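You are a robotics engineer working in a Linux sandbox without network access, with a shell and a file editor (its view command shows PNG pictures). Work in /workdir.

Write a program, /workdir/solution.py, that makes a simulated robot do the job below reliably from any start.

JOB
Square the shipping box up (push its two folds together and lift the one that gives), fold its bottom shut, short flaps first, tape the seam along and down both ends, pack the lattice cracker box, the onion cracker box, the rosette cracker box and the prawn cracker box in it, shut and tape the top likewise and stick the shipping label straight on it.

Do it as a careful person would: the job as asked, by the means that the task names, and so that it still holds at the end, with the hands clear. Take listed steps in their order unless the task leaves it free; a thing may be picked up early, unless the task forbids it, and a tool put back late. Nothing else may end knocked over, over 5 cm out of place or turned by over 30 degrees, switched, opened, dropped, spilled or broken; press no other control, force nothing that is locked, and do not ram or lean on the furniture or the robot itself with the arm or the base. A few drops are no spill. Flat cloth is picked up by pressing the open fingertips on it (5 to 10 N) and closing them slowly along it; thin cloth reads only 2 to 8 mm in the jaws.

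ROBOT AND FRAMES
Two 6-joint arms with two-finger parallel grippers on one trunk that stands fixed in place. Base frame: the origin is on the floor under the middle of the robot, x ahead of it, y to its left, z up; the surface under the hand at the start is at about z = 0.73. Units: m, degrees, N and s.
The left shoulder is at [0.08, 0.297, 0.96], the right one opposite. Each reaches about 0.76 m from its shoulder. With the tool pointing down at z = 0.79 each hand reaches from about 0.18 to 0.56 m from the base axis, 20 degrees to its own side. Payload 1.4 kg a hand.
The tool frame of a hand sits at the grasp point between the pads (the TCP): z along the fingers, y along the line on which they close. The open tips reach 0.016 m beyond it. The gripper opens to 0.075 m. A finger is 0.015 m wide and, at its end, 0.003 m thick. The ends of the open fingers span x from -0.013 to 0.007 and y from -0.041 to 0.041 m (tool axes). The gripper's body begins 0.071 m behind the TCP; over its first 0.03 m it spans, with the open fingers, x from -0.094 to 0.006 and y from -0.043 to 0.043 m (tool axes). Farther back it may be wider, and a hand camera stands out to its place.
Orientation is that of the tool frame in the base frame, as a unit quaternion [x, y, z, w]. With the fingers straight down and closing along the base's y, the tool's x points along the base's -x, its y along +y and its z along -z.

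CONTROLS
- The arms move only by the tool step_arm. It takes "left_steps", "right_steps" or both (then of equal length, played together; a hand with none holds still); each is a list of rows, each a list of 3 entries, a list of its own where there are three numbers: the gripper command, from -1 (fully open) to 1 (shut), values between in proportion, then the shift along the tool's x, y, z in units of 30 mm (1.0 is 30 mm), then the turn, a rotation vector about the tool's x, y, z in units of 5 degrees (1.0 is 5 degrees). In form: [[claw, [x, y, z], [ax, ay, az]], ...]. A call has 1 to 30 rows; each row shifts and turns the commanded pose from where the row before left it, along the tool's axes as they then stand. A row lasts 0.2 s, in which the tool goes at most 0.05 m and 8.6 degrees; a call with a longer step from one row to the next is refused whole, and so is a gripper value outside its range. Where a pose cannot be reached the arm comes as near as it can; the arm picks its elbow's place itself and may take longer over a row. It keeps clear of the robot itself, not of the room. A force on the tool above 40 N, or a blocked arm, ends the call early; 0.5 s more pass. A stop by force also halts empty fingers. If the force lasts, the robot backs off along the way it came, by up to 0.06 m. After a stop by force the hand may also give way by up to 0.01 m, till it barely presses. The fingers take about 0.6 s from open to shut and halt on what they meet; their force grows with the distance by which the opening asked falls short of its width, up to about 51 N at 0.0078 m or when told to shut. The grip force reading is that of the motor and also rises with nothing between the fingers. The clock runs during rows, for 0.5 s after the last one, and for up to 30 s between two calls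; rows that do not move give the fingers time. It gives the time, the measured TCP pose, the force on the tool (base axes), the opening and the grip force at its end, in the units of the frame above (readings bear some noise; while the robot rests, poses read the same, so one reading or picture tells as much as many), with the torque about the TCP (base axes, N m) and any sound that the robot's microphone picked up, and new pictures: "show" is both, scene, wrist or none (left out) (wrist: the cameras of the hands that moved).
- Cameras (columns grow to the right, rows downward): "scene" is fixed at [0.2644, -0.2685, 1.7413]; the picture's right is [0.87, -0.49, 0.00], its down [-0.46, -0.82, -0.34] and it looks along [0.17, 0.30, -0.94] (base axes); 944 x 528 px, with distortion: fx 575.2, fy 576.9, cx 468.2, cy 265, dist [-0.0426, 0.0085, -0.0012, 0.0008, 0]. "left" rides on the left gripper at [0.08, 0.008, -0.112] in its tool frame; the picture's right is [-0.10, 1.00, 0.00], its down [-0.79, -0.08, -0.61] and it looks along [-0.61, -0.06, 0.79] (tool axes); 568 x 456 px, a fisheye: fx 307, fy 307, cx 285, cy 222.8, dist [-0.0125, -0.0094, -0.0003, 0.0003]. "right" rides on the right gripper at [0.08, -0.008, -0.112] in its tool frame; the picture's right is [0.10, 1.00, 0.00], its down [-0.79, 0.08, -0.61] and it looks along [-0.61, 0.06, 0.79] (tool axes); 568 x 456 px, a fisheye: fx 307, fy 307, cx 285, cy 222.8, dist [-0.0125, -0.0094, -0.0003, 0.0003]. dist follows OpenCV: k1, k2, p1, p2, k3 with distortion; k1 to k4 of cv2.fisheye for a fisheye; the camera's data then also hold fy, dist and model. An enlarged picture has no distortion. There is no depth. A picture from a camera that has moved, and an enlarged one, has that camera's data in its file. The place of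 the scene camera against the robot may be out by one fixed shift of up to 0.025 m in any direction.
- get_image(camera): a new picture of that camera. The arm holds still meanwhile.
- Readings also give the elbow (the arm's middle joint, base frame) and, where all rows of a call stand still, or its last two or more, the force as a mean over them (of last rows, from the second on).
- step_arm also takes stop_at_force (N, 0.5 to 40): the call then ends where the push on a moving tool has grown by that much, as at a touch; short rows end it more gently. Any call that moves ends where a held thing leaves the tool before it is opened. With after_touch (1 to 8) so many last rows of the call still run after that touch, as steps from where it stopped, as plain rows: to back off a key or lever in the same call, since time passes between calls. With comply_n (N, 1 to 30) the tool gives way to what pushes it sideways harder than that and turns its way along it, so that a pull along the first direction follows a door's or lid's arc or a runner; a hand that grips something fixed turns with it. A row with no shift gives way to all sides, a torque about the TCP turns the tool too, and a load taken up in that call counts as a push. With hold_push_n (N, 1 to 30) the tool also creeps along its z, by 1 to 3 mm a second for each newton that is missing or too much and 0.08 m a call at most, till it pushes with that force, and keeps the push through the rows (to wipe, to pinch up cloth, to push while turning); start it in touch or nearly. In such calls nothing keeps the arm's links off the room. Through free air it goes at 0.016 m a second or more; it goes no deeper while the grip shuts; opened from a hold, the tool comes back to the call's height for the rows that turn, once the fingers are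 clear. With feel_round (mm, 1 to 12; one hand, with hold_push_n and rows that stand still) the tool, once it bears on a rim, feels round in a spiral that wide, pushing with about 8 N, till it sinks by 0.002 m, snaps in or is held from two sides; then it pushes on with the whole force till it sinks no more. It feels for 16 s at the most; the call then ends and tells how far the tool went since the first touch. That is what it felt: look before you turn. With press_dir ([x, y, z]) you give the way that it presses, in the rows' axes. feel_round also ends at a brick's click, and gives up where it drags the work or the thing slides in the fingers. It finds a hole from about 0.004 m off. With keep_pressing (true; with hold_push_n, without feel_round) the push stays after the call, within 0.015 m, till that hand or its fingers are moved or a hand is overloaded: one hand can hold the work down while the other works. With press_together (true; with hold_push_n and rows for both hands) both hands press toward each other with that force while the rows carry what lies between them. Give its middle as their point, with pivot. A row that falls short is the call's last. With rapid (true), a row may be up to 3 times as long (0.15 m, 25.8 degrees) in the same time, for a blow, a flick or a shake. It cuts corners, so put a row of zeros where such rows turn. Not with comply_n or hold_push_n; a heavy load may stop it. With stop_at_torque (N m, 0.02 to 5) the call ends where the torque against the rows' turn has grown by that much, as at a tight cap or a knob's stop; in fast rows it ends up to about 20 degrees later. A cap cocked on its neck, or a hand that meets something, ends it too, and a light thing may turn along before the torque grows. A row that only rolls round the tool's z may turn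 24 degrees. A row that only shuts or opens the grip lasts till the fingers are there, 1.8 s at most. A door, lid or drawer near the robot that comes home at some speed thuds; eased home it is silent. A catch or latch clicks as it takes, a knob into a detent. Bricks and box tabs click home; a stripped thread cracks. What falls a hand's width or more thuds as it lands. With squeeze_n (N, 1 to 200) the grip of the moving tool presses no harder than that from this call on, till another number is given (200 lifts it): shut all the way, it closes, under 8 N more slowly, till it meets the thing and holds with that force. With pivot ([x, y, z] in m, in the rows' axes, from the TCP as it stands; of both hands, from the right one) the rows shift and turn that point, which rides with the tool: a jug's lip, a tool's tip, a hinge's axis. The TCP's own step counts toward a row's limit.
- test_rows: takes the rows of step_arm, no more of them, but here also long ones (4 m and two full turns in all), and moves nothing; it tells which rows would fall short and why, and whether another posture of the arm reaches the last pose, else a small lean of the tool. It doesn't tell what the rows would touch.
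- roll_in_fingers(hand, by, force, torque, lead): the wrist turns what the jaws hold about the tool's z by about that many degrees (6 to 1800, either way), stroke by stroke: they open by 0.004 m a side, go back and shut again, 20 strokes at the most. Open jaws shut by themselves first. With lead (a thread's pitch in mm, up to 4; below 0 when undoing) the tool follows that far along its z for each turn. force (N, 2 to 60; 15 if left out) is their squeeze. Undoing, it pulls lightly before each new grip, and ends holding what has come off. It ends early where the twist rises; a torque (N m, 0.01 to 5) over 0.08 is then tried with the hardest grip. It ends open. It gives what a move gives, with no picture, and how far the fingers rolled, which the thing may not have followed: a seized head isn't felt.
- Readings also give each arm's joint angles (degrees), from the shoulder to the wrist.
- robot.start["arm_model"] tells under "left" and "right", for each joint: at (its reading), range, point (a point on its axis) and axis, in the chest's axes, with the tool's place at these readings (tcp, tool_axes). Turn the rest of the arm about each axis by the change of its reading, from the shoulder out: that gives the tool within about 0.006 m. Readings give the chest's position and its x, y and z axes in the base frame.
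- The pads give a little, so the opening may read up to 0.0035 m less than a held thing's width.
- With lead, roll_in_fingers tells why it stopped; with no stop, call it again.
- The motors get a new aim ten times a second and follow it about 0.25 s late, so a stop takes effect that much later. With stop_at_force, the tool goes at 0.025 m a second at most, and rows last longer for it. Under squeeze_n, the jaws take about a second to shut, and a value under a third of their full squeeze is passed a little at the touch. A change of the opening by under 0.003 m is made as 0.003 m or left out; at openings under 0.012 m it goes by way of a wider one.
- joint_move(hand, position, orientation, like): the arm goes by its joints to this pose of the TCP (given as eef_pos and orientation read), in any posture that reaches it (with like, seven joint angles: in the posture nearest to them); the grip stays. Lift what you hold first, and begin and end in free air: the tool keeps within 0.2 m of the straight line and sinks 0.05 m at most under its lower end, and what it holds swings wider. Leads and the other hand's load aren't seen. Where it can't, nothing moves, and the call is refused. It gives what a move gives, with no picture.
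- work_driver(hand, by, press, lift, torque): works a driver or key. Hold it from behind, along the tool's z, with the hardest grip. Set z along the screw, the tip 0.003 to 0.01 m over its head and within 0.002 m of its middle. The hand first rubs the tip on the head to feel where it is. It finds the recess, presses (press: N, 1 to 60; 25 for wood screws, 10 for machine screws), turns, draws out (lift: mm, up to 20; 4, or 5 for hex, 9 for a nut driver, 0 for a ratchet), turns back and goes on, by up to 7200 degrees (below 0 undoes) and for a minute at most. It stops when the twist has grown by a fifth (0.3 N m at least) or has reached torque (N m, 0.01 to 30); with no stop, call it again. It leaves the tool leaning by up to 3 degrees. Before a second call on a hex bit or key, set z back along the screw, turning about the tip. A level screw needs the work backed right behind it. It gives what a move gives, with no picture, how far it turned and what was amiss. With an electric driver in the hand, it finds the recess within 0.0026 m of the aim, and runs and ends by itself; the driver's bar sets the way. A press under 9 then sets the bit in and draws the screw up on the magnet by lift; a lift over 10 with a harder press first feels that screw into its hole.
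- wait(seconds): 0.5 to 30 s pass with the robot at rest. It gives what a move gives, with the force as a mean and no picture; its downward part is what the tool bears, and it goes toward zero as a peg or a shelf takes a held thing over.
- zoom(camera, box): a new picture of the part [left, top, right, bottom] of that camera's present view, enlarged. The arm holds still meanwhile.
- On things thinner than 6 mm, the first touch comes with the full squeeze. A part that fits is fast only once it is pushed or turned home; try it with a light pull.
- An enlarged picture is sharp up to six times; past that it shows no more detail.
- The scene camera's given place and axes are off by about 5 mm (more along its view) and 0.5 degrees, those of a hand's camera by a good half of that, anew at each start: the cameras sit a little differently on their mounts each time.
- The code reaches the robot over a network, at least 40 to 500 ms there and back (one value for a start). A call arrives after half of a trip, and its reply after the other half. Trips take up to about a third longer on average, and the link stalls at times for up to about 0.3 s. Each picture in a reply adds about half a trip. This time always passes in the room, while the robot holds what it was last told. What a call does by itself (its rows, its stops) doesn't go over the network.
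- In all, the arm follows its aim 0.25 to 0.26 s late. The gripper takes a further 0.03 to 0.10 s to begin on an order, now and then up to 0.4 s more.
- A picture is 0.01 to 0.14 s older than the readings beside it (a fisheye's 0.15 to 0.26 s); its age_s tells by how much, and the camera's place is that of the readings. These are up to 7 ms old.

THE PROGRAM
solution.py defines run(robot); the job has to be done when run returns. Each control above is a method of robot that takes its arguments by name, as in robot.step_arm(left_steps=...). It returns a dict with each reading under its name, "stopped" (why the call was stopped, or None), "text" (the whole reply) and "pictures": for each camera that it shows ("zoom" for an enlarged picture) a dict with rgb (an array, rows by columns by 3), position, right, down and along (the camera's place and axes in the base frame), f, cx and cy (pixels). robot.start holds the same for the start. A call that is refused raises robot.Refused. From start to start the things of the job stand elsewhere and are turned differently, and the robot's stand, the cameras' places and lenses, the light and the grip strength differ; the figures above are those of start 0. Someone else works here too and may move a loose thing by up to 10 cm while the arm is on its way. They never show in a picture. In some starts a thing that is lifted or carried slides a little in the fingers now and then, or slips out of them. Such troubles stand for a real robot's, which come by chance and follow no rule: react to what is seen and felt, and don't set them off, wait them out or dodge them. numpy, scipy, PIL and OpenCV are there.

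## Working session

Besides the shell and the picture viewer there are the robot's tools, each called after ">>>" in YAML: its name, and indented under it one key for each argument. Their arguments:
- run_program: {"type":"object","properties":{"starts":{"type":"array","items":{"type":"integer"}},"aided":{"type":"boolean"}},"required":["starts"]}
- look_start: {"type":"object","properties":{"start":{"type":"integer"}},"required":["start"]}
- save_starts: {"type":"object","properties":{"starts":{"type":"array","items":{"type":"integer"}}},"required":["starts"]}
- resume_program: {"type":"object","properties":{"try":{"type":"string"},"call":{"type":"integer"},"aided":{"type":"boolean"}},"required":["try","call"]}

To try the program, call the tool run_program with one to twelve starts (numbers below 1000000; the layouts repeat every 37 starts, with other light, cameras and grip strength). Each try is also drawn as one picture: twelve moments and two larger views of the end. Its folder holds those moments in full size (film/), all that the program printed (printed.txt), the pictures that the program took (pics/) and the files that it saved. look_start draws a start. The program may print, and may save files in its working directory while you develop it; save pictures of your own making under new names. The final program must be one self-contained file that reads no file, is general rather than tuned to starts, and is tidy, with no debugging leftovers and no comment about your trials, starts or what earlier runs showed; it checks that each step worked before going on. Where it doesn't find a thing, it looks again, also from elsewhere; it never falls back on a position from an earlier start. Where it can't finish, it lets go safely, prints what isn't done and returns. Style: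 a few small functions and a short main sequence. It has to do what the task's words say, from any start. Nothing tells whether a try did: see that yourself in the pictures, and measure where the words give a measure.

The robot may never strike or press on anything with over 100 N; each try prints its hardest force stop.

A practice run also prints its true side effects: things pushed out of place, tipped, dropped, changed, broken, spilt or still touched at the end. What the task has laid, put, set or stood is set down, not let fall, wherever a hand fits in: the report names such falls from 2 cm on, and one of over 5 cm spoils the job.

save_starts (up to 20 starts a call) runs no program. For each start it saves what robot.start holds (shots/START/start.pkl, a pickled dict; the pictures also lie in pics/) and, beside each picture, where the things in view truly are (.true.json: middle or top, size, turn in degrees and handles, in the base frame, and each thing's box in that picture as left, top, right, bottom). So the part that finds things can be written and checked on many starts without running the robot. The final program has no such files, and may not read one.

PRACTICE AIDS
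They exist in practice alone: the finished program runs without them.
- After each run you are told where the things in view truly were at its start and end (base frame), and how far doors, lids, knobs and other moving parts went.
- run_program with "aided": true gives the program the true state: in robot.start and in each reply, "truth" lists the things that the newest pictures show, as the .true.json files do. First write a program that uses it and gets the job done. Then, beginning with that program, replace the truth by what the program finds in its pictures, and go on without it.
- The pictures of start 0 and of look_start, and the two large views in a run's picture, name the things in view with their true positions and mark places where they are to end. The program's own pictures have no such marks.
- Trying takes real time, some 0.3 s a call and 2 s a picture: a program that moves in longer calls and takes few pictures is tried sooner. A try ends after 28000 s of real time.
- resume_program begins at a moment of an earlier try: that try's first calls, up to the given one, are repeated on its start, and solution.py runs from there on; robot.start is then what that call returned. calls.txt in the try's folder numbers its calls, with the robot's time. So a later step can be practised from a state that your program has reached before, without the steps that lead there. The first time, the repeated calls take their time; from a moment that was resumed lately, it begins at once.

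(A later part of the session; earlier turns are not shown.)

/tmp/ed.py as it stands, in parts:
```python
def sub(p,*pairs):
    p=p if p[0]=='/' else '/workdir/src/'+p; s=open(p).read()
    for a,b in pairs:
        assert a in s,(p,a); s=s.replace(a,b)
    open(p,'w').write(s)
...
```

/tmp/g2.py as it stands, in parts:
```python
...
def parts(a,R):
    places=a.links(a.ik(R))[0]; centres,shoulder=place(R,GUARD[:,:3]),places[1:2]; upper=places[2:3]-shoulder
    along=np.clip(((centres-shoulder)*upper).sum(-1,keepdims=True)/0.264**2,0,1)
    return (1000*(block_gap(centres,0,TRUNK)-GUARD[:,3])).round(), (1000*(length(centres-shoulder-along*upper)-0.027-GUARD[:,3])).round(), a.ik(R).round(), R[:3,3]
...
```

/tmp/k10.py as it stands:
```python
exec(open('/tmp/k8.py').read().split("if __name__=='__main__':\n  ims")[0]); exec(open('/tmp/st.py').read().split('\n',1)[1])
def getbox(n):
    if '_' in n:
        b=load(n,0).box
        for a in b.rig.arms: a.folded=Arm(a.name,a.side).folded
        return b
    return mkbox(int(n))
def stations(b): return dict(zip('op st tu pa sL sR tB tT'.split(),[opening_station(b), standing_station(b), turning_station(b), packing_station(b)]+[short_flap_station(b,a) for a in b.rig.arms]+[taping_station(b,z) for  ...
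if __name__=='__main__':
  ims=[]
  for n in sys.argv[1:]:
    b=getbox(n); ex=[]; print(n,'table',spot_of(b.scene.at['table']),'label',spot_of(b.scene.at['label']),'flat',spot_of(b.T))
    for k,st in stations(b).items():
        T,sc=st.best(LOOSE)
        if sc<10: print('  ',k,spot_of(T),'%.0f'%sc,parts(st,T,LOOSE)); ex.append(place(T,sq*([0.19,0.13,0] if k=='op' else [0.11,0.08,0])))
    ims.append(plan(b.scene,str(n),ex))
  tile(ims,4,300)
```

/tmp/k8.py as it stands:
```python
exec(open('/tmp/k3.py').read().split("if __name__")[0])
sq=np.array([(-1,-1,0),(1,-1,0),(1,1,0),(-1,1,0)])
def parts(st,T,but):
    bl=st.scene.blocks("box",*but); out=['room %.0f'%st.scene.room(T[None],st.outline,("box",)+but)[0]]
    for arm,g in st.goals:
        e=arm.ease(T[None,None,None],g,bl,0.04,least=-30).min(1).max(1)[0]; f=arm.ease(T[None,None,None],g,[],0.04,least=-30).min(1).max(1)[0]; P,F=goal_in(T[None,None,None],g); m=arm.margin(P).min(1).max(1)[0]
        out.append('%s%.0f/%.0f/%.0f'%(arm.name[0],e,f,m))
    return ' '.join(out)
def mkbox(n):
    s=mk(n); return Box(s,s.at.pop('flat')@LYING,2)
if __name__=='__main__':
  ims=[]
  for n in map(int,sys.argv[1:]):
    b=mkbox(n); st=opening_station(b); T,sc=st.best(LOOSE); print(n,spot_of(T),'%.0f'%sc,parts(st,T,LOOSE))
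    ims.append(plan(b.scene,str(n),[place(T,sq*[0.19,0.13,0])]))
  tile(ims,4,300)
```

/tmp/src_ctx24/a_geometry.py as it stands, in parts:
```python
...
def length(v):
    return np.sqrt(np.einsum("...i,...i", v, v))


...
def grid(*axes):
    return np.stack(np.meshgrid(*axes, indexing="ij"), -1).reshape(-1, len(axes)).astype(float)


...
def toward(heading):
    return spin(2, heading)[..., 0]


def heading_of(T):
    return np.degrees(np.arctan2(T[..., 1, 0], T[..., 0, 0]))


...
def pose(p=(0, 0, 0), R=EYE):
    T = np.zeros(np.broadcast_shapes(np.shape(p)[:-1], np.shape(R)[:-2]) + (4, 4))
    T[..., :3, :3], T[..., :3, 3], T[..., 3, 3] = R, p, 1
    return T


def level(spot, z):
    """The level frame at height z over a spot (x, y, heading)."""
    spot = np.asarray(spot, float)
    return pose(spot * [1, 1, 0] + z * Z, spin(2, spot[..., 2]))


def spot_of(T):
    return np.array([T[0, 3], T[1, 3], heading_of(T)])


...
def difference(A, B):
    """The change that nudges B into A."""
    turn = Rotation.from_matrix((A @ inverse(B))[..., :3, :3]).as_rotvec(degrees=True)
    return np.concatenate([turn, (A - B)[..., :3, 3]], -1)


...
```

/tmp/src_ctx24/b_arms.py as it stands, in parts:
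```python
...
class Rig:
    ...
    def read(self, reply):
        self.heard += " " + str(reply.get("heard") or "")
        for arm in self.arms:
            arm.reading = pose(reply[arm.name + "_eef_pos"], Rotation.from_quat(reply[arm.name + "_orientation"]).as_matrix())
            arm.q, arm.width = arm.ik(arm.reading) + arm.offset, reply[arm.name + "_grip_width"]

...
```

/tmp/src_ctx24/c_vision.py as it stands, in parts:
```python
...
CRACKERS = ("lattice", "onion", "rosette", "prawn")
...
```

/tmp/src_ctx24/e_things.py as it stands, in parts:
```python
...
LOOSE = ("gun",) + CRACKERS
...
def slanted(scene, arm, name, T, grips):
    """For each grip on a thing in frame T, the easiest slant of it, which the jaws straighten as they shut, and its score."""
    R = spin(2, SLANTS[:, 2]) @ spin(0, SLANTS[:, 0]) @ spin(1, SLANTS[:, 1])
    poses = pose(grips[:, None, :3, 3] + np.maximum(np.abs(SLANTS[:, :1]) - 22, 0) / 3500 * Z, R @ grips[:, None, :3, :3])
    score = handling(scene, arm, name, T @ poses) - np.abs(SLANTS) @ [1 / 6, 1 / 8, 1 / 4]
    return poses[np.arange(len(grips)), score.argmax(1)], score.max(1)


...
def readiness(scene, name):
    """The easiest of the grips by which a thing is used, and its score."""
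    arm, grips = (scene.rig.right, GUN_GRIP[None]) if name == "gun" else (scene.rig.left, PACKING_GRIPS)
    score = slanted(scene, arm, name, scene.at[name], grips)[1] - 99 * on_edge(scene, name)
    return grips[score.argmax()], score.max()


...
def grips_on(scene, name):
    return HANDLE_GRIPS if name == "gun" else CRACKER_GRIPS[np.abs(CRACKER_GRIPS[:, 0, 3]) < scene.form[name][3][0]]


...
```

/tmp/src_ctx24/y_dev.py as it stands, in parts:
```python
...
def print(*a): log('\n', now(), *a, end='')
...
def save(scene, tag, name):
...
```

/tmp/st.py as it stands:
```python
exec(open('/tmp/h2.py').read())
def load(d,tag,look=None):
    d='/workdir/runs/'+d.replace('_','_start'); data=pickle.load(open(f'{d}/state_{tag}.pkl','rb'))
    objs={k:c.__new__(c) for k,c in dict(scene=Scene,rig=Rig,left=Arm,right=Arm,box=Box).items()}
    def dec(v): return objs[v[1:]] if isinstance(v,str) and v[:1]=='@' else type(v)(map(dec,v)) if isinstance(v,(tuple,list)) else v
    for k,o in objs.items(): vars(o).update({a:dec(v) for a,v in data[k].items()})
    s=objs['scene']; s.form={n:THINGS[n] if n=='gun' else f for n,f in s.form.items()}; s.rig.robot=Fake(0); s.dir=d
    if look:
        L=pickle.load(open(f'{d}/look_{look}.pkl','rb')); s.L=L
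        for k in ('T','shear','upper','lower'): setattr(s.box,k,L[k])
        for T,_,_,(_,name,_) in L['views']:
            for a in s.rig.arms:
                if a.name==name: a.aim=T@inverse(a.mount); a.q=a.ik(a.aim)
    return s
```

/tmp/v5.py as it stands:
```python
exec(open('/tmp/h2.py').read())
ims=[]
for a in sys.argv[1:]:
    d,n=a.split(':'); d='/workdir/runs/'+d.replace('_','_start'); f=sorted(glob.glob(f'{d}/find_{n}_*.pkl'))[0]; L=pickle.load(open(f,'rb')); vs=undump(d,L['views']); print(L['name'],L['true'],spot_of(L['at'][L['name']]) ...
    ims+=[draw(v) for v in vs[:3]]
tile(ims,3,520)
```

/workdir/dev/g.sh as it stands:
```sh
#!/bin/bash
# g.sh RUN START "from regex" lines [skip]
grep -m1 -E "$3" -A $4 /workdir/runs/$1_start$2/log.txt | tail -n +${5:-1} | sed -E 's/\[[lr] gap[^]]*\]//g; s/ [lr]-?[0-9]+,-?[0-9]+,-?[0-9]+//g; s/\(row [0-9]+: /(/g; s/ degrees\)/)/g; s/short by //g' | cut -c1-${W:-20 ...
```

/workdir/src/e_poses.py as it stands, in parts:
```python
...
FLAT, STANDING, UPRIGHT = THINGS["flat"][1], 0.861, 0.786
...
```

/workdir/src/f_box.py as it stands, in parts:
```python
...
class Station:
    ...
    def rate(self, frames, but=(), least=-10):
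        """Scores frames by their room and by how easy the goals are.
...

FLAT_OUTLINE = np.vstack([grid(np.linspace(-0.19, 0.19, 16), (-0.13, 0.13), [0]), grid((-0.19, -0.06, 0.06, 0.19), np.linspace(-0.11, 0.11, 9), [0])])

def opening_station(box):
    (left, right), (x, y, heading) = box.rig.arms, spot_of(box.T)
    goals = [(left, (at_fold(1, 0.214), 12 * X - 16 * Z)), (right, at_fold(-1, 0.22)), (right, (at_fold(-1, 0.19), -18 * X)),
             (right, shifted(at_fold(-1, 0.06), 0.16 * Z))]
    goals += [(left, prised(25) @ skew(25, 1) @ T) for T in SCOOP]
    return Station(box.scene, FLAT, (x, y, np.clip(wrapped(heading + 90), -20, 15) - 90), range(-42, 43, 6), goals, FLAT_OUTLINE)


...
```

```bash
cd /workdir; grep -n -A8 "^def block_gap\|^def apart\|^def succeeds\|^def tip_at\|^def down\|^def backed\|^def goal_in" src/a_geometry.py; sed -n 1,200p src/y_dev.py | grep -n "def \|TRACE" | head -40; cat dev/b.sh
```

```text
29:def succeeds(action, subject):
30-    subject.rig.stops = 0
31-    try:
32-        action(subject)
33-    except Exception as trouble:
34-        print("Trouble in %s: %s" % (action.__name__, trouble))
35-        return False
36-    return True
37-
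--
99:def backed(T, distance):
100-    return shifted(T, -distance * T[..., :3, 2])
101-
102-
103-def nudged(T, change):
104-    return pose(T[..., :3, 3] + change[..., 3:], Rotation.from_rotvec(change[..., :3], degrees=True).as_matrix() @ T[..., :3, :3])
105-
106-
107-def difference(A, B):
--
113:def apart(A, B):
114-    """The distance between two poses, with six degrees counting as a centimetre."""
115-    change = difference(A, B)
116-    return length(change[3:]) + length(change[:3]) / 600
117-
118-
119-def blend(A, B, share):
120-    return nudged(A, share * difference(B, A))
121-
--
139:def down(heading=0, pitch=0):
140-    """Fingers down, then swung by pitch toward the heading."""
141-    return spin(2, heading) @ spin(1, -np.asarray(pitch)) @ np.diag([-1., 1, -1])
142-
143-
144:def tip_at(p, R, x=-0.003):
145-    """The tool pose that has the end of the fingers, at x across their width, at p."""
146-    return pose(np.asarray(p) - R @ [x, 0, 0.016], R)
147-
148-
149:def goal_in(frames, goal):
150-    """A goal is a pose, or a pose and the force with which to push there; returns both in the base frame."""
151-    T, force = goal if isinstance(goal, tuple) else (goal, 0 * Z)
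152-    return frames @ T, frames[..., :3, :3] @ force
153-
154-
155:def block_gap(centres, radii, block):
156-    """Distances of spheres from a block, which is a frame and three half sizes."""
157-    T, half = block
158-    d = np.abs(T[:3, :3].T @ centres.reshape(-1, 3).T - (T[:3, 3] @ T[:3, :3])[:, None]) - half[:, None]
159-    return (np.sqrt((np.maximum(d, 0) ** 2).sum(0)) + np.minimum(d.max(0), 0)).reshape(centres.shape[:-1]) - radii
160-
161-
5:def log(*a, **k):
8:def print(*a): log('\n', now(), *a, end='')
10:    def __init__(s, robot):
12:    def note(s, r):
15:        if r.get("stopped"): log(" STOP", s.r._n - 1, r["stopped"][8:(400 if "TEXT" in TRACE else 70)], end="")
18:            if "out of reach" in l: log(" SHORT", s.r._n - 1, l[:1], l if "TEXT" in TRACE else l[l.find("("):][:90].replace("the ", ""), end="")
20:    def __getattr__(s, name):
23:def now(): return "#%d" % (SPY[0].r._n - 1)
24:def fresh(name):
26:def true_spot(name):
33:def off(name, T):
37:def ints(v): return ",".join("-" if x is None else "%.0f" % x for x in v)
38:def sp(T): s = spot_of(T); return "(%.3f,%.3f,%.0f)" % tuple(s)
39:def true_box(empty=True):
55:def box_truth(box, ref=None):
59:    D = inverse(ref) @ T; return out + " @%s/%s" % (ints(D[:3, 3] * 1000), ints(difference(D, pose())[:3])) + (" P%s th%.0f" % (" ".join(ints(place(inverse(T) @ a.pose, a.tip) * 1000) for a in box.rig.arms), np.degrees(np.arccos(T[2, 2]))) if "PTS" in TRACE else "")
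60:TRACE = set(); _go = Rig.go
61:def go(s, goals, within=pose(), *a, **k):
62:    st = [f for f in traceback.extract_stack() if f.name not in ("go", "settle", "<listcomp>", "roll", "hover")][-1:]; st = [f for f in st if f.name in TRACE]
70:def gun_truth(arm, B):
73:        out += " G%s %s" % (ints((np.array(t["centre"]) - place(G, np.array([0.0934, 0.017, 0]))) @ B[:3, :3] * 1000), {k: v for k, v in t.items() if k not in ("name", "centre", "size", "when")} if "RAW" in TRACE else "")
77:    def persistent_id(s, o):
80:def _make(cls): return cls.__new__(cls)
81:def save(scene, tag, name):
83:    def enc(v):
90:def restore(robot, data):
92:    def dec(v):
101:def find(s, name, views, spots=None):
106:def dumped(views): return [(v.T, v.spread, np.packbits(v.free > 0.5), v.tag) for v in views]
109:def _init(s, *a, **k): _Fit(s, *a, **k); LAST[:] = [s]
112:def fit(s, views, *a): r = _fit(s, views, *a); SH.append((r, views, LAST[0])); return r
113:def tcp_shifts(rig, fit):
120:def look(s, *a, **k):
129:def view(s, arm=None, *a, **k):
132:def send(s, ways, options):
140:def jump(s, arm, T):
146:def best(s, *a, **k):
152:def take(scene, arm, name, grip):
154:def put(scene, arm, name, T):
157:def regard_gun(scene):
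#!/bin/bash
# b.sh LAST_STEP [RUN FIRST_STEP]: dev build
cd /workdir/src; { cat [a-x]_*.py y_dev.py; echo "LAST_STEP = $1"; if [ -n "$2" ]; then echo "RESUME = ('$2', $3)"; else echo "RESUME = None"; fi; echo "TRACE.update('$TRACE'.split())"; [ -n "$EXTRA" ] && cat $EXTRA; cat z_main.py; } > ../solution.py; python3 -c "import ast;ast.parse(open('../solution.py').read())"
if [ -n "$2" ]; then python3 - "$2" "$3" <<'P'
import sys,glob,pickle
for r in sys.argv[1].split(','):
  for f in sorted(glob.glob(f'/workdir/runs/{r}_start*/state_{sys.argv[2]}.pkl')):
    t=pickle.load(open(f,'rb'))['t']; d=f.rsplit('/',1)[0]
    L=[(abs(float(l.split()[1])-t),int(l.split()[0])) for l in open(d+'/calls.txt') if l.split()[0].isdigit()]
    print(d.split('/')[-1],'call',min(L)[1],end='; ')
print()
P
fi
```

```bash
cd /workdir; cat > /tmp/x.py <<'EOF'
exec(open('/tmp/ed.py').read())
sub('f_box.py',("FLAT_OUTLINE = np.vstack([grid(np.linspace(-0.19, 0.19, 16), (-0.13, 0.13), [0]), grid((-0.19, -0.06, 0.06, 0.19), np.linspace(-0.11, 0.11, 9), [0])])",
 "FLAT_OUTLINE = grid(np.linspace(-0.19, 0.19, 13), np.linspace(-0.13, 0.13, 9), [0])"))
EOF
python3 /tmp/x.py; dev/b.sh 14 >/dev/null; cat > /tmp/s2.py <<'EOF'
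exec(open('/tmp/k10.py').read().split("if __name__=='__main__':\n  ims")[0])
for n in '136_154 136_179 135_134 136_184'.split():
    b=getbox(n); s=b.scene; st=opening_station(b); home=s.at['label']
    for r,d in ((0,0),(0.045,0),(0.045,30),(0.045,60),(0.045,90)):
        s.at['label']=home@pose(r*toward(d))
        sp=grid(np.arange(0.33,0.47,0.008),np.arange(-0.38,-0.1,0.008),range(-144,-90,4)); F=level(sp,FLAT); sc=st.rate(F,LOOSE,-12); T=F[sc.argmax()]
        print(n,r,d,spot_of(T),'%.0f'%sc.max(),parts(st,T,LOOSE))
EOF
python3 /tmp/s2.py
```

```text
136_154 0 0 [   0.362   -0.276 -128.   ] -1 room -1 l-1/0/22 r2/2/47 r3/3/45 r39/39/39 l2/2/27 l5/5/33 l5/5/33 l41/41/41
136_154 0.045 0 [   0.378   -0.108 -124.   ] 4 room 5 l15/15/42 r4/4/30 r9/9/33 r49/49/49 l4/4/6 l8/8/10 l8/8/12 l30/30/30
136_154 0.045 30 [   0.378   -0.108 -124.   ] 2 room 2 l15/15/42 r4/4/30 r9/9/33 r49/49/49 l4/4/6 l8/8/10 l8/8/12 l30/30/30
136_154 0.045 60 [   0.378   -0.26  -124.   ] 4 room 5 l4/9/27 r4/4/51 r9/9/50 r43/43/43 l4/4/25 l8/8/31 l8/8/32 l42/42/42
136_154 0.045 90 [   0.378   -0.252 -124.   ] 3 room 5 l3/11/28 r4/4/50 r9/9/49 r42/42/42 l4/4/24 l8/8/30 l8/8/31 l42/42/42
136_179 0 0 [   0.354   -0.252 -128.   ] -5 room -5 l-2/10/28 r1/1/41 r-0/2/40 r38/38/38 l-2/-2/23 l1/1/28 l1/1/29 l40/40/41
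136_179 0.045 0 [   0.362   -0.276 -128.   ] -1 room -1 l0/0/22 r2/2/47 r-1/3/46 r40/40/40 l2/2/27 l5/5/33 l5/5/34 l41/41/41
136_179 0.045 30 [   0.37    -0.244 -132.   ] -1 room 1 l-1/-1/19 r1/1/38 r2/3/38 r40/40/40 l12/12/27 l13/13/31 l13/13/32 l36/36/36
136_179 0.045 60 [   0.37    -0.228 -128.   ] 1 room 1 l2/9/28 r1/2/40 r1/4/39 r40/40/40 l6/6/22 l9/9/27 l9/9/28 l39/39/39
136_179 0.045 90 [   0.37   -0.22 -128.  ] 0 room 1 l0/10/29 r2/2/38 r4/4/38 r41/41/41 l6/6/21 l9/9/26 l9/9/27 l38/38/38
135_134 0 0 [   0.386   -0.116 -124.   ] 3 room 3 l15/15/40 r6/6/34 r12/12/36 r50/50/50 l8/8/11 l12/12/15 l12/12/16 l32/32/32
135_134 0.045 0 [   0.41    -0.116 -124.   ] 13 room 13 l13/13/35 r15/15/40 r17/17/42 r52/52/52 l17/17/17 l20/20/20 l21/21/21 l34/34/34
135_134 0.045 30 [   0.41    -0.116 -124.   ] 13 room 13 l13/13/35 r15/15/40 r17/17/42 r52/52/52 l17/17/17 l20/20/20 l21/21/21 l34/34/34
135_134 0.045 60 [   0.402   -0.116 -124.   ] 9 room 9 l14/14/37 r12/12/38 r17/17/40 r51/51/51 l15/15/15 l18/18/18 l19/19/19 l35/35/35
135_134 0.045 90 [   0.402   -0.26  -120.   ] 7 room 7 l11/11/27 r7/17/48 r12/18/49 r50/50/50 l10/10/29 l16/16/35 l16/16/36 l46/46/46
136_184 0 0 [   0.386   -0.108 -132.   ] 2 room 4 l10/10/31 r2/2/24 r6/6/27 r39/39/39 l18/18/18 l21/21/21 l21/21/22 l21/21/21
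136_184 0.045 0 [   0.386   -0.108 -132.   ] 2 room 4 l10/10/31 r2/2/24 r6/6/27 r39/39/39 l18/18/18 l21/21/21 l21/21/22 l21/21/21
136_184 0.045 30 [   0.386   -0.108 -132.   ] 2 room 9 l10/10/31 r2/2/24 r6/6/27 r39/39/39 l18/18/18 l21/21/21 l21/21/22 l21/21/21
136_184 0.045 60 [   0.386   -0.108 -132.   ] 2 room 9 l10/10/31 r2/2/24 r6/6/27 r39/39/39 l18/18/18 l21/21/21 l21/21/22 l21/21/21
136_184 0.045 90 [   0.386   -0.108 -132.   ] 2 room 9 l10/10/31 r2/2/24 r6/6/27 r39/39/39 l18/18/18 l21/21/21 l21/21/22 l21/21/21
```

```bash
cd /workdir; cat > /tmp/s4.py <<'EOF'
exec(open('/tmp/k10.py').read().split("if __name__=='__main__':\n  ims")[0])
for n in '136_154 136_157 135_129 135_132 136_170 135_134 136_176 136_179 136_182 136_184'.split():
    b=getbox(n); s=b.scene; L=s.rig.left; row=[]; at=dict(s.at)
    for c in CRACKERS:
        s.at={k:v for k,v in at.items() if k not in CRACKERS or k==c}
        d=at[c][:3,3]-L.axis; rel=(heading_of(at[c])-np.degrees(np.arctan2(d[1],d[0]))+90)%180-90
        if length(d[:2])<0.57: continue
        P,sc=slanted(s,L,c,at[c],grips_on(s,c)); k=sc.argmax(); sl=difference(P[k],grips_on(s,c)[k])[:3]
        scr=slanted(s,s.rig.right,c,at[c],grips_on(s,c))[1].max()
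        row.append('%s r%.2f a%.0f L%.0f(%s) R%.0f rdy%.0f'%(c[:3],length(d[:2]),rel,sc[k],','.join('%.0f'%x for x in sl),scr,readiness(s,c)[1]))
    print(n,int(n[4:])%37,' | '.join(row))
EOF
python3 /tmp/s4.py; W=170 dev/g.sh 136 157 "^== 0" 12;  W=170 dev/g.sh 136 157 "^== 7" 22;  W=170 dev/g.sh 136 170 "^== 0" 12
```

```text
136_154 6 pra r0.68 a13 L6(11,-0,-0) R0 rdy-4
136_157 9 oni r0.58 a-41 L8(-0,-0,-0) R-83 rdy8 | ros r0.58 a-40 L8(0,-0,0) R-7 rdy8 | pra r0.71 a9 L5(-11,6,-1) R-43 rdy-26
135_129 18 lat r0.63 a52 L4(-11,0,0) R3 rdy4 | pra r0.65 a-10 L8(0,-0,-0) R-64 rdy7
135_132 21 ros r0.61 a-9 L8(0,-0,0) R8 rdy8 | pra r0.63 a49 L7(-0,-6,0) R8 rdy5
136_170 22 oni r0.59 a-65 L5(11,0,0) R-60 rdy5 | ros r0.61 a88 L-0(22,0,0) R7 rdy-1 | pra r0.67 a-60 L1(-22,-0,-0) R-37 rdy-3
135_134 23 pra r0.62 a-12 L8(0,-0,-0) R-2 rdy8
136_176 28 ros r0.67 a81 L-4(40,-0,0) R8 rdy-4 | pra r0.69 a-34 L5(-11,-6,1) R-43 rdy-4
136_179 31 pra r0.58 a67 L6(-11,0,0) R7 rdy5
136_182 34 oni r0.59 a-84 L3(-11,-1,11) R4 rdy3 | ros r0.64 a79 L-3(22,-2,-11) R8 rdy-2 | pra r0.71 a5 L7(-0,-6,0) R1 rdy-25
136_184 36 oni r0.60 a51 L8(0,-0,-0) R-1 rdy7 | pra r0.58 a24 L8(-0,-0,-0) R8 rdy-5
== 0 make_room #55 t=106 gun 18,1/2; gun 21,-1/2;
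 #67 take r gun 8 gun 18,-2/2; w22 True
 #74 put gun (0.050,-0.550,-30) inhand 0 -17,0,-2 84 gun 17,-7/2; spot (0.440,-0.040,-80) 15 spot (0.440,-0.040,-80) 15
 #84 take l lat 7 lat 1,17/2; w54 True
 #91 put lat (0.675,0.175,150) lat -3,26/2; spot (0.440,-0.040,-80) 15 spot (0.440,-0.040,-80) 15
 #101 take l pra -6 pra -0,22/1; w56 True
 #110 put pra (0.550,0.175,60) pra -4,16/0; spot (0.440,-0.040,-80) 15 spot (0.440,-0.040,-80) 15
 #120 take l ros 4 ros 2,22/2; w75 False spot (0.440,-0.040,-80) 15
== 1 unfold #124 t=269 spot (0.440,-0.232,-113) 13
 #129 prise (0.445,-0.235,-106) mv1 2[-0,0,-0,0] 95 T2[0,-0,0,0] e9,10,-0/2 
 #142 prise (0.455,-0.203,-108) mv48 27[1,-0,-0,-0] 48/86 T24[0,-0,0,0] e8,14,3/1 
== 2 stand_up #142 t=312 spot (0.416,-0.124,-50) 14
 #147 stand_up (0.455,-0.205,-108) mv2 27[1,0,-0,-0] 80 T24[0,-0,0,0] e7,11,4/1  SHORT 160 l (arm can't take that pose from this posture; 0.0 m and 4.0)
== 7 pack #488 t=882
 #488 take l oni 6 oni -7,21/1; w54 True
 #500 stow (0.433,-0.038,-80) mv3 88[-4,3,-1,3] 93 T88[0,-1,1,-1] e2,13,4/-179 
 #511 take l ros 3 ros 1,24/1; w54 True
 #524 stow (0.443,-0.038,-79) mv11 88[-5,3,-1,3] 93 T88[0,-1,1,-1] e1,13,4/-179 
 #536 take l lat 5 lat -4,26/2; w75 False
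 #540 take l lat 8 lat -3,25/2; w54 True
 #553 stow (0.425,-0.043,-80) mv20 87[-5,3,-0,2] 82 T88[-1,-1,1,-1] e2,12,4/-179 
 #565 take l pra 7 pra -3,16/1; w38 True
 #572 put pra (0.650,0.250,-150) pra -4,22/1;
 #582 take l pra 7 pra -7,23/0; w38 True
 #592 put pra (0.650,0.250,-150) pra -6,28/0;
 #600 take l pra 6 pra -8,20/1; w75 False
 #604 take l pra 7 pra -32,-4/4; w75 False
 #608 take l pra 7 pra -5,23/8; w75 False
 #611 take l pra 5 pra -7,25/2; w75 False
 #615 take l pra 7 pra -7,22/2; w38 True
 #622 put pra (0.650,0.250,-150) pra -5,28/-1;
 #631 take l pra 5 pra -10,21/1; w75 False
 #636 take l pra 7 pra -7,21/1; w38 True
 #643 put pra (0.650,0.250,-150) pra -6,28/0;
 #652 take l pra 5 pra -10,24/1; w75 False
 #657 take l pra 7 pra -7,21/1; w38 True
== 0 make_room #55 t=99 gun 11,1/-3; gun 9,-2/0; gun 8,-3/1; gun 9,-2/0;
 #76 take r gun 7 gun 7,-2/0; w22 True
 #83 put gun (0.025,-0.550,-30) inhand 0 -17,-0,-1 80 gun 7,-4/0; spot (0.452,-0.028,-80) 14 spot (0.452,-0.028,-80) 14
 #93 take l lat 8 lat 3,-1/-0; STOP 99 in row 3 (left hand): the force on the tool passed its limit a  lat -3,1/1; w75 False spot (0.452,-0.028,-80) 14 spot (0.452,-0.028
 #106 take r ros 4 JUMPr moved 0 0 1.0s ros 6,3/-0; w55 True
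 #118 put ros (0.550,0.150,-150) ros 2,3/-0; spot (0.452,-0.028,-80) 14 spot (0.452,-0.028,-80) 14
 #130 take l pra -5 pra 1,5/-0; pra 1,5/5; w75 False spot (0.452,-0.028,-80) 14
== 1 unfold #141 t=283 spot (0.440,-0.268,-110) 9
 #146 slide (0.397,-0.202,-110) mv1 2[-0,0,-0,-0] 97 T2[0,-,0,0] e3,0,-1/0 
 #154 slide (0.444,-0.272,-111) mv5 2[-0,0,-0,-0] 94 T2[0,-0,-0,0] e3,-0,-0/0 
 #158 slide (0.444,-0.272,-111) mv0 2[-0,0,-0,-0] 96 T2[0,-0,-0,0] e3,-0,-0/0 
 #163 prise (0.445,-0.270,-111) mv2 2[-0,0,-0,-0] 95 T2[0,-0,-0,0] e4,2,-0/0 
 #176 prise (0.457,-0.239,-111) mv47 27[0,-0,-0,-0] 48/86 T24[0,-0,0,0] e4,4,3/-0 
```

```bash
cd /workdir; sed -n '94,106p' runs/136_start170/calls.txt | cut -c1-260; grep -a "^ #93 take" runs/136_start170/log.txt | cut -c1-400; python3 /tmp/v5.py 136_170:96 136_170:104; python3 - <<'EOF'
exec(open('/tmp/k10.py').read().split("if __name__=='__main__':\n  ims")[0])
s=load('136_170',0); print({k:spot_of(T) for k,T in s.at.items()})
EOF
```

```text
94 197.3 s step_arm
95 197.6 s get_image
96 197.9 s get_image
97 199.5 s step_arm
98 201.2 s step_arm
99 202.9 s step_arm
100 206.4 s step_arm
101 208.3 s step_arm
102 209.7 s step_arm
103 209.9 s get_image
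104 210.3 s get_image
105 211.7 s joint_move
106 215.9 s step_arm
 #93 take l lat 8 lat 3,-1/-0; STOP 99 in row 3 (left hand): the force on the tool passed its limit a [l gap40/5 q1,3,2,-0,-2,-0 f4] lat -3,1/1; w75 False spot (0.452,-0.028,-80) 14 spot (0.452,-0.028,-80) 14 JUMPl moved 1 0 2.0s
lattice [  0.483   0.084 109.   ] [  0.484   0.086 108.565] 2
lattice [  0.521   0.036 112.   ] [  0.486   0.083 108.74 ] 2
{'table': array([  0.497,  -0.307, -44.69 ]), 'leaflet': array([  0.639,  -0.388, -46.059]), 'label': array([  0.699,  -0.083, -47.95 ]), 'gun': array([  0.131,  -0.329, -44.715]), 'lattice': array([  0.484,   0.086, 108.565]), 'onion': array([  0.652,   0.259, -68.696]), 'rosette': array([   0.614,    0.036, -117.682]), 'prawn': array([  0.705,   0.111, 103.216])}
```

View /workdir/pics/a.png

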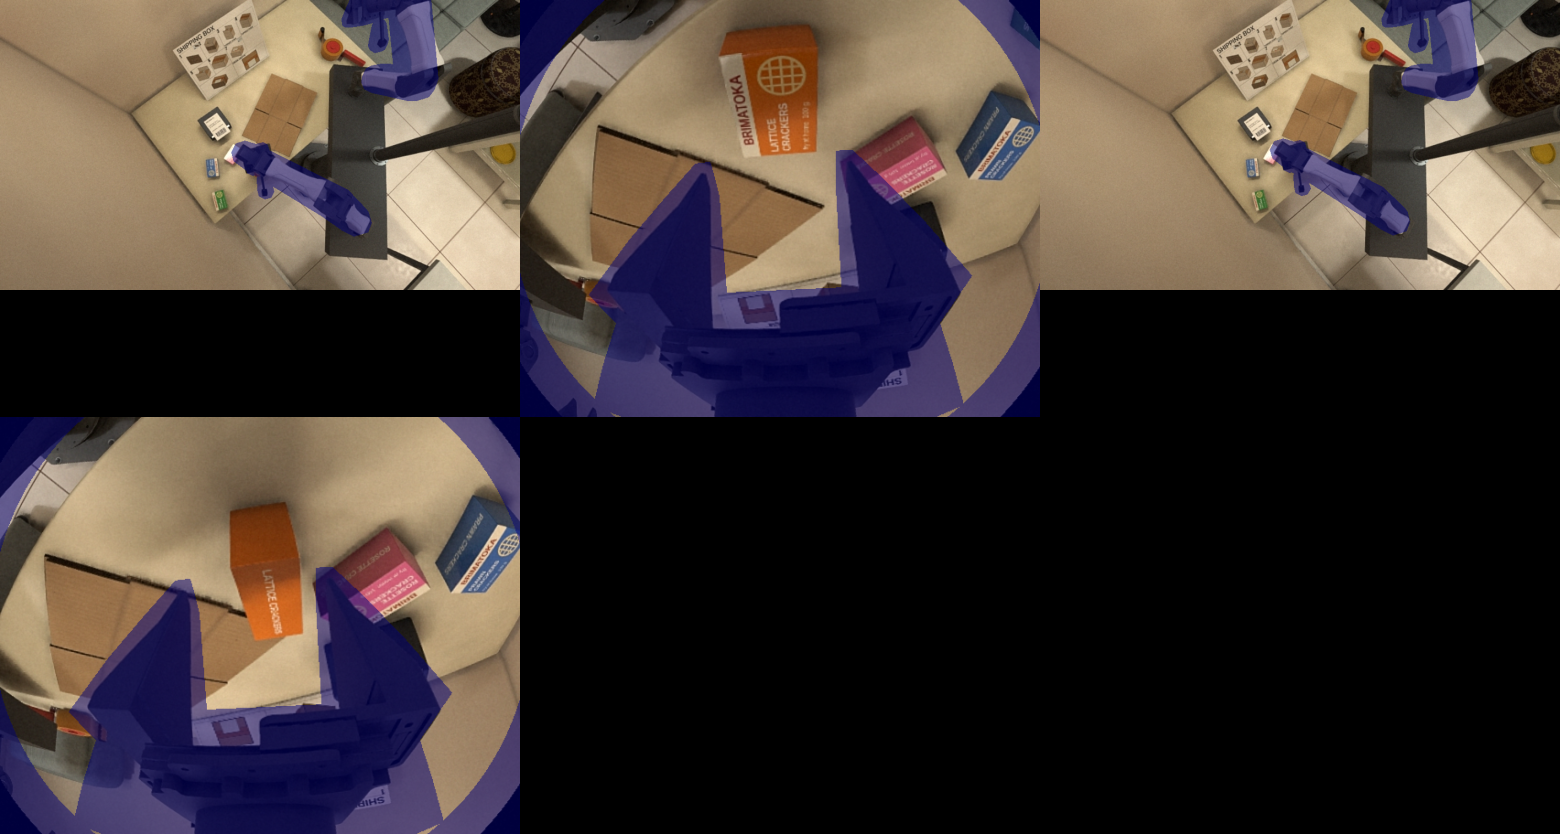

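```bash
cd /workdir; sed -n 60,69p src/y_dev.py; sed -n 150,167p src/y_dev.py; cat src/z_main.py; echo "MOST=0" > /tmp/ex0.py; TRACE="take" EXTRA=/tmp/ex0.py dev/b.sh 0 136 0
```

```text
TRACE = set(); _go = Rig.go
def go(s, goals, within=pose(), *a, **k):
    st = [f for f in traceback.extract_stack() if f.name not in ("go", "settle", "<listcomp>", "roll", "hover")][-1:]; st = [f for f in st if f.name in TRACE]
    if not st: return _go(s, goals, within, *a, **k)
    e = _go(s, goals, within, *a, **dict(k, show="scene")); out = ""
    for arm, way in goals.items():
        T = goal_in(within, way[-1] if isinstance(way, list) else way)[0]; R = within[:3, :3]
        out += " %s%s f%s" % (arm.name[0], ints((place(arm.pose, arm.tip) - place(T, arm.tip)) @ R * 1000), ints(np.array(SPY[0].last[arm.name + "_contact_force"]) @ R))
    if len(s.right.held) > 2: out += gun_truth(s.right, within)
    log("\n ", now(), "L%d" % st[-1].lineno, out, box_truth(BOX[0], within), end=""); return e
Station.best = best
_take, _put = take, put
def take(scene, arm, name, grip):
    log("\n", now(), "take", arm.name[0], name[:3], "%.0f" % slanted(scene, arm, name, scene.at[name], grip[None])[1][0], end=""); r = _take(scene, arm, name, grip); log(" w%.0f" % (arm.width * 1000), r, end=""); return r
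def put(scene, arm, name, T):
    log("\n", now(), "put", name[:3], sp(T), end=""); return _put(scene, arm, name, T)
_regard = regard_gun
def regard_gun(scene):
    r = _regard(scene); d = difference(scene.rig.right.grip, TAPING_GRIP); log(" inhand %.0f %s %.0f" % (d[1], ints(d[3:] * 1000), 100 * LAST[0].share), end=""); return r
_roll = Strip.roll
def roll(s, *a, **k):
    n = len(s.rig.heard); MUTE[:] = [1]; r = _roll(s, *a, **k); MUTE.clear(); h = "".join(w[0].upper() for w in re.findall("rip|snap|thud", s.rig.heard[n:]))
    y = place(inverse(s.B) @ s.right.pose, s.right.tip)[1]
    log(" %.0f,%.0f%s%s" % (s.x * 1000, s.z * 1000, "y%.0f" % (y * 1000) if abs(y) > 0.005 else "", h), end=""); return r
Strip.roll = roll; MUTE = []
_label_in = label_in
def label_in(scene, T, reach):
    r = _label_in(scene, T, reach); t = fresh("shipping label"); log("\n", now(), "label_in", r, "%.2f" % LAST[0].share, t and (ints(place(inverse(T), np.array(t["centre"])) * 1000), "%.0f" % wrapped(t["yaw"] + 90 - heading_of(T), 180)), end=""); return r

class Enough(BaseException): pass
SEEN = []
def succeeds(action, subject):
    subject.rig.stops = 0
    if BOX:
        f = sys._getframe(1); f = f if "number" in f.f_locals else f.f_back
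        n = f.f_locals["number"]; tag = n + 50 * (action is recover)
        save(subject.scene, tag + 100 * SEEN.count(tag), action.__name__); SEEN.append(tag)
        if n > LAST_STEP or sum(t >= 50 for t in SEEN) > MOST: raise Enough
    try: action(subject)
    except Trouble as e:
        log("\n", now(), "Trouble:", e, *["%s" % f.name for f in traceback.extract_tb(e.__traceback__)[1:4]], end=""); return False
    return True
def run(robot):
    try:
        if RESUME:
            states = [pickle.load(open(f, "rb")) for r in RESUME[0].split(",") for f in glob.glob("/workdir/runs/%s_start*/state_%d.pkl" % (r, RESUME[1]))]
            scene = restore(robot, min(states, key=lambda d: sum(length(d[h]["reading"][:3, 3] - robot.start[h + "_eef_pos"]) for h in ("left", "right")) + abs(d["t"] - robot.start["time"]) * 1e-4)); number = RESUME[1] % 100
        else:
            scene = Scene(Rig(Spy(robot))); check(any(succeeds(Scene.survey, scene) for _ in range(2)), "no survey"); log("\n", *[n[:3] + " " + off(n, T) + ";" for n, T in scene.at.items()], end="")
            Box(scene, scene.at.pop("flat") @ LYING, 2); number = 0
        BOX[:] = [scene.box]
        if number >= 50: scene.rig.stops = 0; recover(scene.box); number = due(scene.box, number - 50)
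        log("\n== 99", "DONE" if not work(scene.box, number) else "UNDONE", now(), end="")
    except Enough: pass
    except Exception as e:
        log("\n", now(), "EXC", repr(e), *["%s:%d" % (f.name, f.lineno) for f in traceback.extract_tb(e.__traceback__)[1:]]); scene.view()
    log()
136_start148 call 54; 136_start149 call 54; 136_start150 call 54; 136_start154 call 54; 136_start157 call 54; 136_start170 call 54; 136_start176 call 54; 136_start179 call 54; 136_start182 call 54; 136_start184 call 54; 
```

>>> resume_program:
  try: "136_start170"
  call: 54
  aided: true

```text
start 170: the program ran to its end; ended at 234 s after 68 calls; force stops 0; side effects: none; picture: runs/137_start170/film.png
truly, at the start (base frame, m): shipping box middle [0.422, -0.126, 0.732], turned -110.0 degrees; lattice cracker box middle [0.483, 0.084, 0.749], turned 109.0 degrees; shipping box inside top [0.38, -0.111, 0.813], turned -110.0 degrees; onion cracker box middle [0.65, 0.254, 0.749], turned -69.0 degrees; rosette cracker box middle [0.61, 0.033, 0.749], turned -117.0 degrees; prawn cracker box middle [0.703, 0.107, 0.749], turned 103.0 degrees; shipping label middle [0.696, -0.087, 0.805], turned -138.0 degrees; shipping box left bottom flap middle [0.35, -0.068, 0.738], turned to 0.0 degrees (shut 90.0, open 0.0); shipping box front bottom flap middle [0.336, -0.095, 0.732], turned to 0.0 degrees (shut 90.0, open 0.0); shipping box left wall middle [0.432, -0.098, 0.738], turned to 2.0 degrees (shut 90.0, open 0.0); shipping box back bottom flap middle [0.282, -0.246, 0.741], turned to 0.0 degrees (shut 90.0, open 0.0); shipping box back wall middle [0.368, -0.277, 0.741], turned to 178.0 degrees (shut 90.0, open 0.0); shipping box left top flap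 middle [0.514, -0.127, 0.738], turned to 0.0 degrees (shut 90.0, open 0.0); shipping box front top flap middle [0.508, -0.157, 0.732], turned to 0.0 degrees (shut 90.0, open 0.0); shipping box back top flap middle [0.454, -0.308, 0.741], turned to 0.0 degrees (shut 90.0, open 0.0); red tape gun middle [0.202, -0.379, 0.759], turned -45.0 degrees
truly, at the end (base frame, m): shipping box middle [0.422, -0.126, 0.732], turned -110.0 degrees; lattice cracker box middle [0.547, 0.036, 0.749], turned 105.0 degrees; shipping box inside top [0.38, -0.111, 0.813], turned -110.0 degrees; onion cracker box middle [0.65, 0.254, 0.749], turned -69.0 degrees; rosette cracker box middle [0.622, 0.03, 0.749], turned -105.0 degrees; prawn cracker box middle [0.767, 0.103, 0.749], turned 85.0 degrees; shipping label middle [0.696, -0.087, 0.805], turned -138.0 degrees; label feeder middle [0.713, -0.106, 0.767], turned -138.0 degrees; shipping box left top flap middle [0.514, -0.127, 0.738], turned to 0.0 degrees (shut 90.0, open 0.0); red tape gun middle [0.102, -0.569, 0.759], turned -31.0 degrees; shipping box front top flap middle [0.508, -0.157, 0.732], turned to 0.0 degrees (shut 90.0, open 0.0); shipping box left wall middle [0.432, -0.098, 0.738], turned to 2.0 degrees (shut 90.0, open 0.0); shipping box left bottom flap middle [0.35, -0.068, 0.738], turned to 0.0 degrees (shut 90.0, open 0.0); shipping box front bottom flap middle [0.336, -0.095, 0.732], turned to 0.0 degrees (shut 90.0, open 0.0); shipping box back bottom flap middle [0.282, -0.246, 0.741], turned to 0.0 degrees (shut 90.0, open 0.0); shipping box right wall middle [0.358, -0.305, 0.735], turned to 2.0 degrees (shut 90.0, open 0.0)
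truly, parts that move: shipping box left bottom flap turns from 90 (shut) to 0 (open) degrees: 0 at the start, 0 to 0 on the way, 0 at the end; shipping box front bottom flap turns from 90 (shut) to 0 (open) degrees: 0 at the start, 0 to 0 on the way, 0 at the end; shipping box left wall turns from 90 (shut) to 0 (open) degrees: 2 at the start, 2 to 2 on the way, 2 at the end; shipping box back bottom flap turns from 90 (shut) to 0 (open) degrees: 0 at the start, 0 to 0 on the way, 0 at the end; shipping box back wall turns from 90 (shut) to 0 (open) degrees: 178 at the start, 178 to 178 on the way, 178 at the end; shipping box left top flap turns from 90 (shut) to 0 (open) degrees: 0 at the start, 0 to 0 on the way, 0 at the end; shipping box front top flap turns from 90 (shut) to 0 (open) degrees: 0 at the start, 0 to 0 on the way, 0 at the end; shipping box back top flap turns from 90 (shut) to 0 (open) degrees: 0 at the start, 0 to 0 on the way, 0 at the end
```

```bash
cd /workdir; cut -c1-150 runs/137_start170/log.txt | sed 's/ T2\[.*//' | tail -32
```

```text
== 0 make_room #0 t=99 gun 11,2/-3; gun 10,-1/-1; gun 10,-2/-1; gun 10,-1/-0;
 #21 take r gun 7 gun 8,-2/-0;
  #25 L1247  r2,-1,6 f1,-0,2
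  #26 L1247  r-0,1,-1 f0,0,1
  #27 L1248  r1,-1,1 f-0,-1,1
  #29 L1258  r1,-0,-5 f-0,1,-6 R434,-625,774 G-8,5,0 
 #29 put gun (0.025,-0.550,-30) inhand -0 -18,0,-0 70 gun 7,-4/1; spot (0.452,-0.028,-80) 14 spot (0.452,-0.028,-80) 14
 #39 take l lat 8 lat 3,-1/-0;
  #43 L1247  l0,-1,0 f-3,2,0
  #44 L1248  l11,-3,29 f-5,3,10
  #45 L1248  l13,-3,27 f-4,3,17
  #48 L1252  l-4,0,-10 f-0,1,-0
 #51 take l ros -1 ros 2,5/0; w75 False spot (0.452,-0.028,-80) 14 spot (0.452,-0.028,-80) 14
 #55 take l pra -5 pra 2,4/-0;
  #60 L1247  l-1,2,14 f-5,1,0
  #61 L1247  l-1,-0,-2 f-3,1,0
  #62 L1248  l4,-2,11 f-4,1,2
  #63 L1248  l5,-2,10 f-4,1,3
  #66 L1252  l2,-2,-2 f4,-2,-0
== 1 unfold #68 t=233
```

```bash
cd /workdir; ls runs/137_start170/pics | grep png | tr '\n' ' '; cat > /tmp/s5.py <<'EOF'
exec(open('/tmp/k10.py').read().split("if __name__=='__main__':\n  ims")[0])
import glob
from PIL import Image
fs=sorted(glob.glob('/workdir/runs/137_start170/pics/*scene.png'))
fs=[f for f in fs if 40<int(f.split('/')[-1][:3])][:6]; print([f[-13:] for f in fs])
W=Image.new('RGB',(1500,800))
for k,f in enumerate(fs): W.paste(Image.open(f).crop((390,230,540,350)).resize((500,400),Image.LANCZOS),(k%3*500,k//3*400))
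W.save('/workdir/pics/a.png')
EOF
python3 /tmp/s5.py
```

```text
073_scene.png 083_scene.png 085_scene.png 096_scene.png 098_scene.png 099_right.png 100_scene.png 101_scene.png 102_scene.png 104_scene.png 105_right.png 113_scene.png 114_right.png 118_scene.png 119_left.png 120_scene.png 121_scene.png 122_scene.png 125_scene.png 126_scene.png 127_left.png 131_scene.png 132_left.png 137_scene.png 138_left.png 139_scene.png 140_scene.png 141_scene.png 142_scene.png 145_scene.png 146_scene.png 147_left.png ['073_scene.png', '083_scene.png', '085_scene.png', '096_scene.png', '098_scene.png', '100_scene.png']
```

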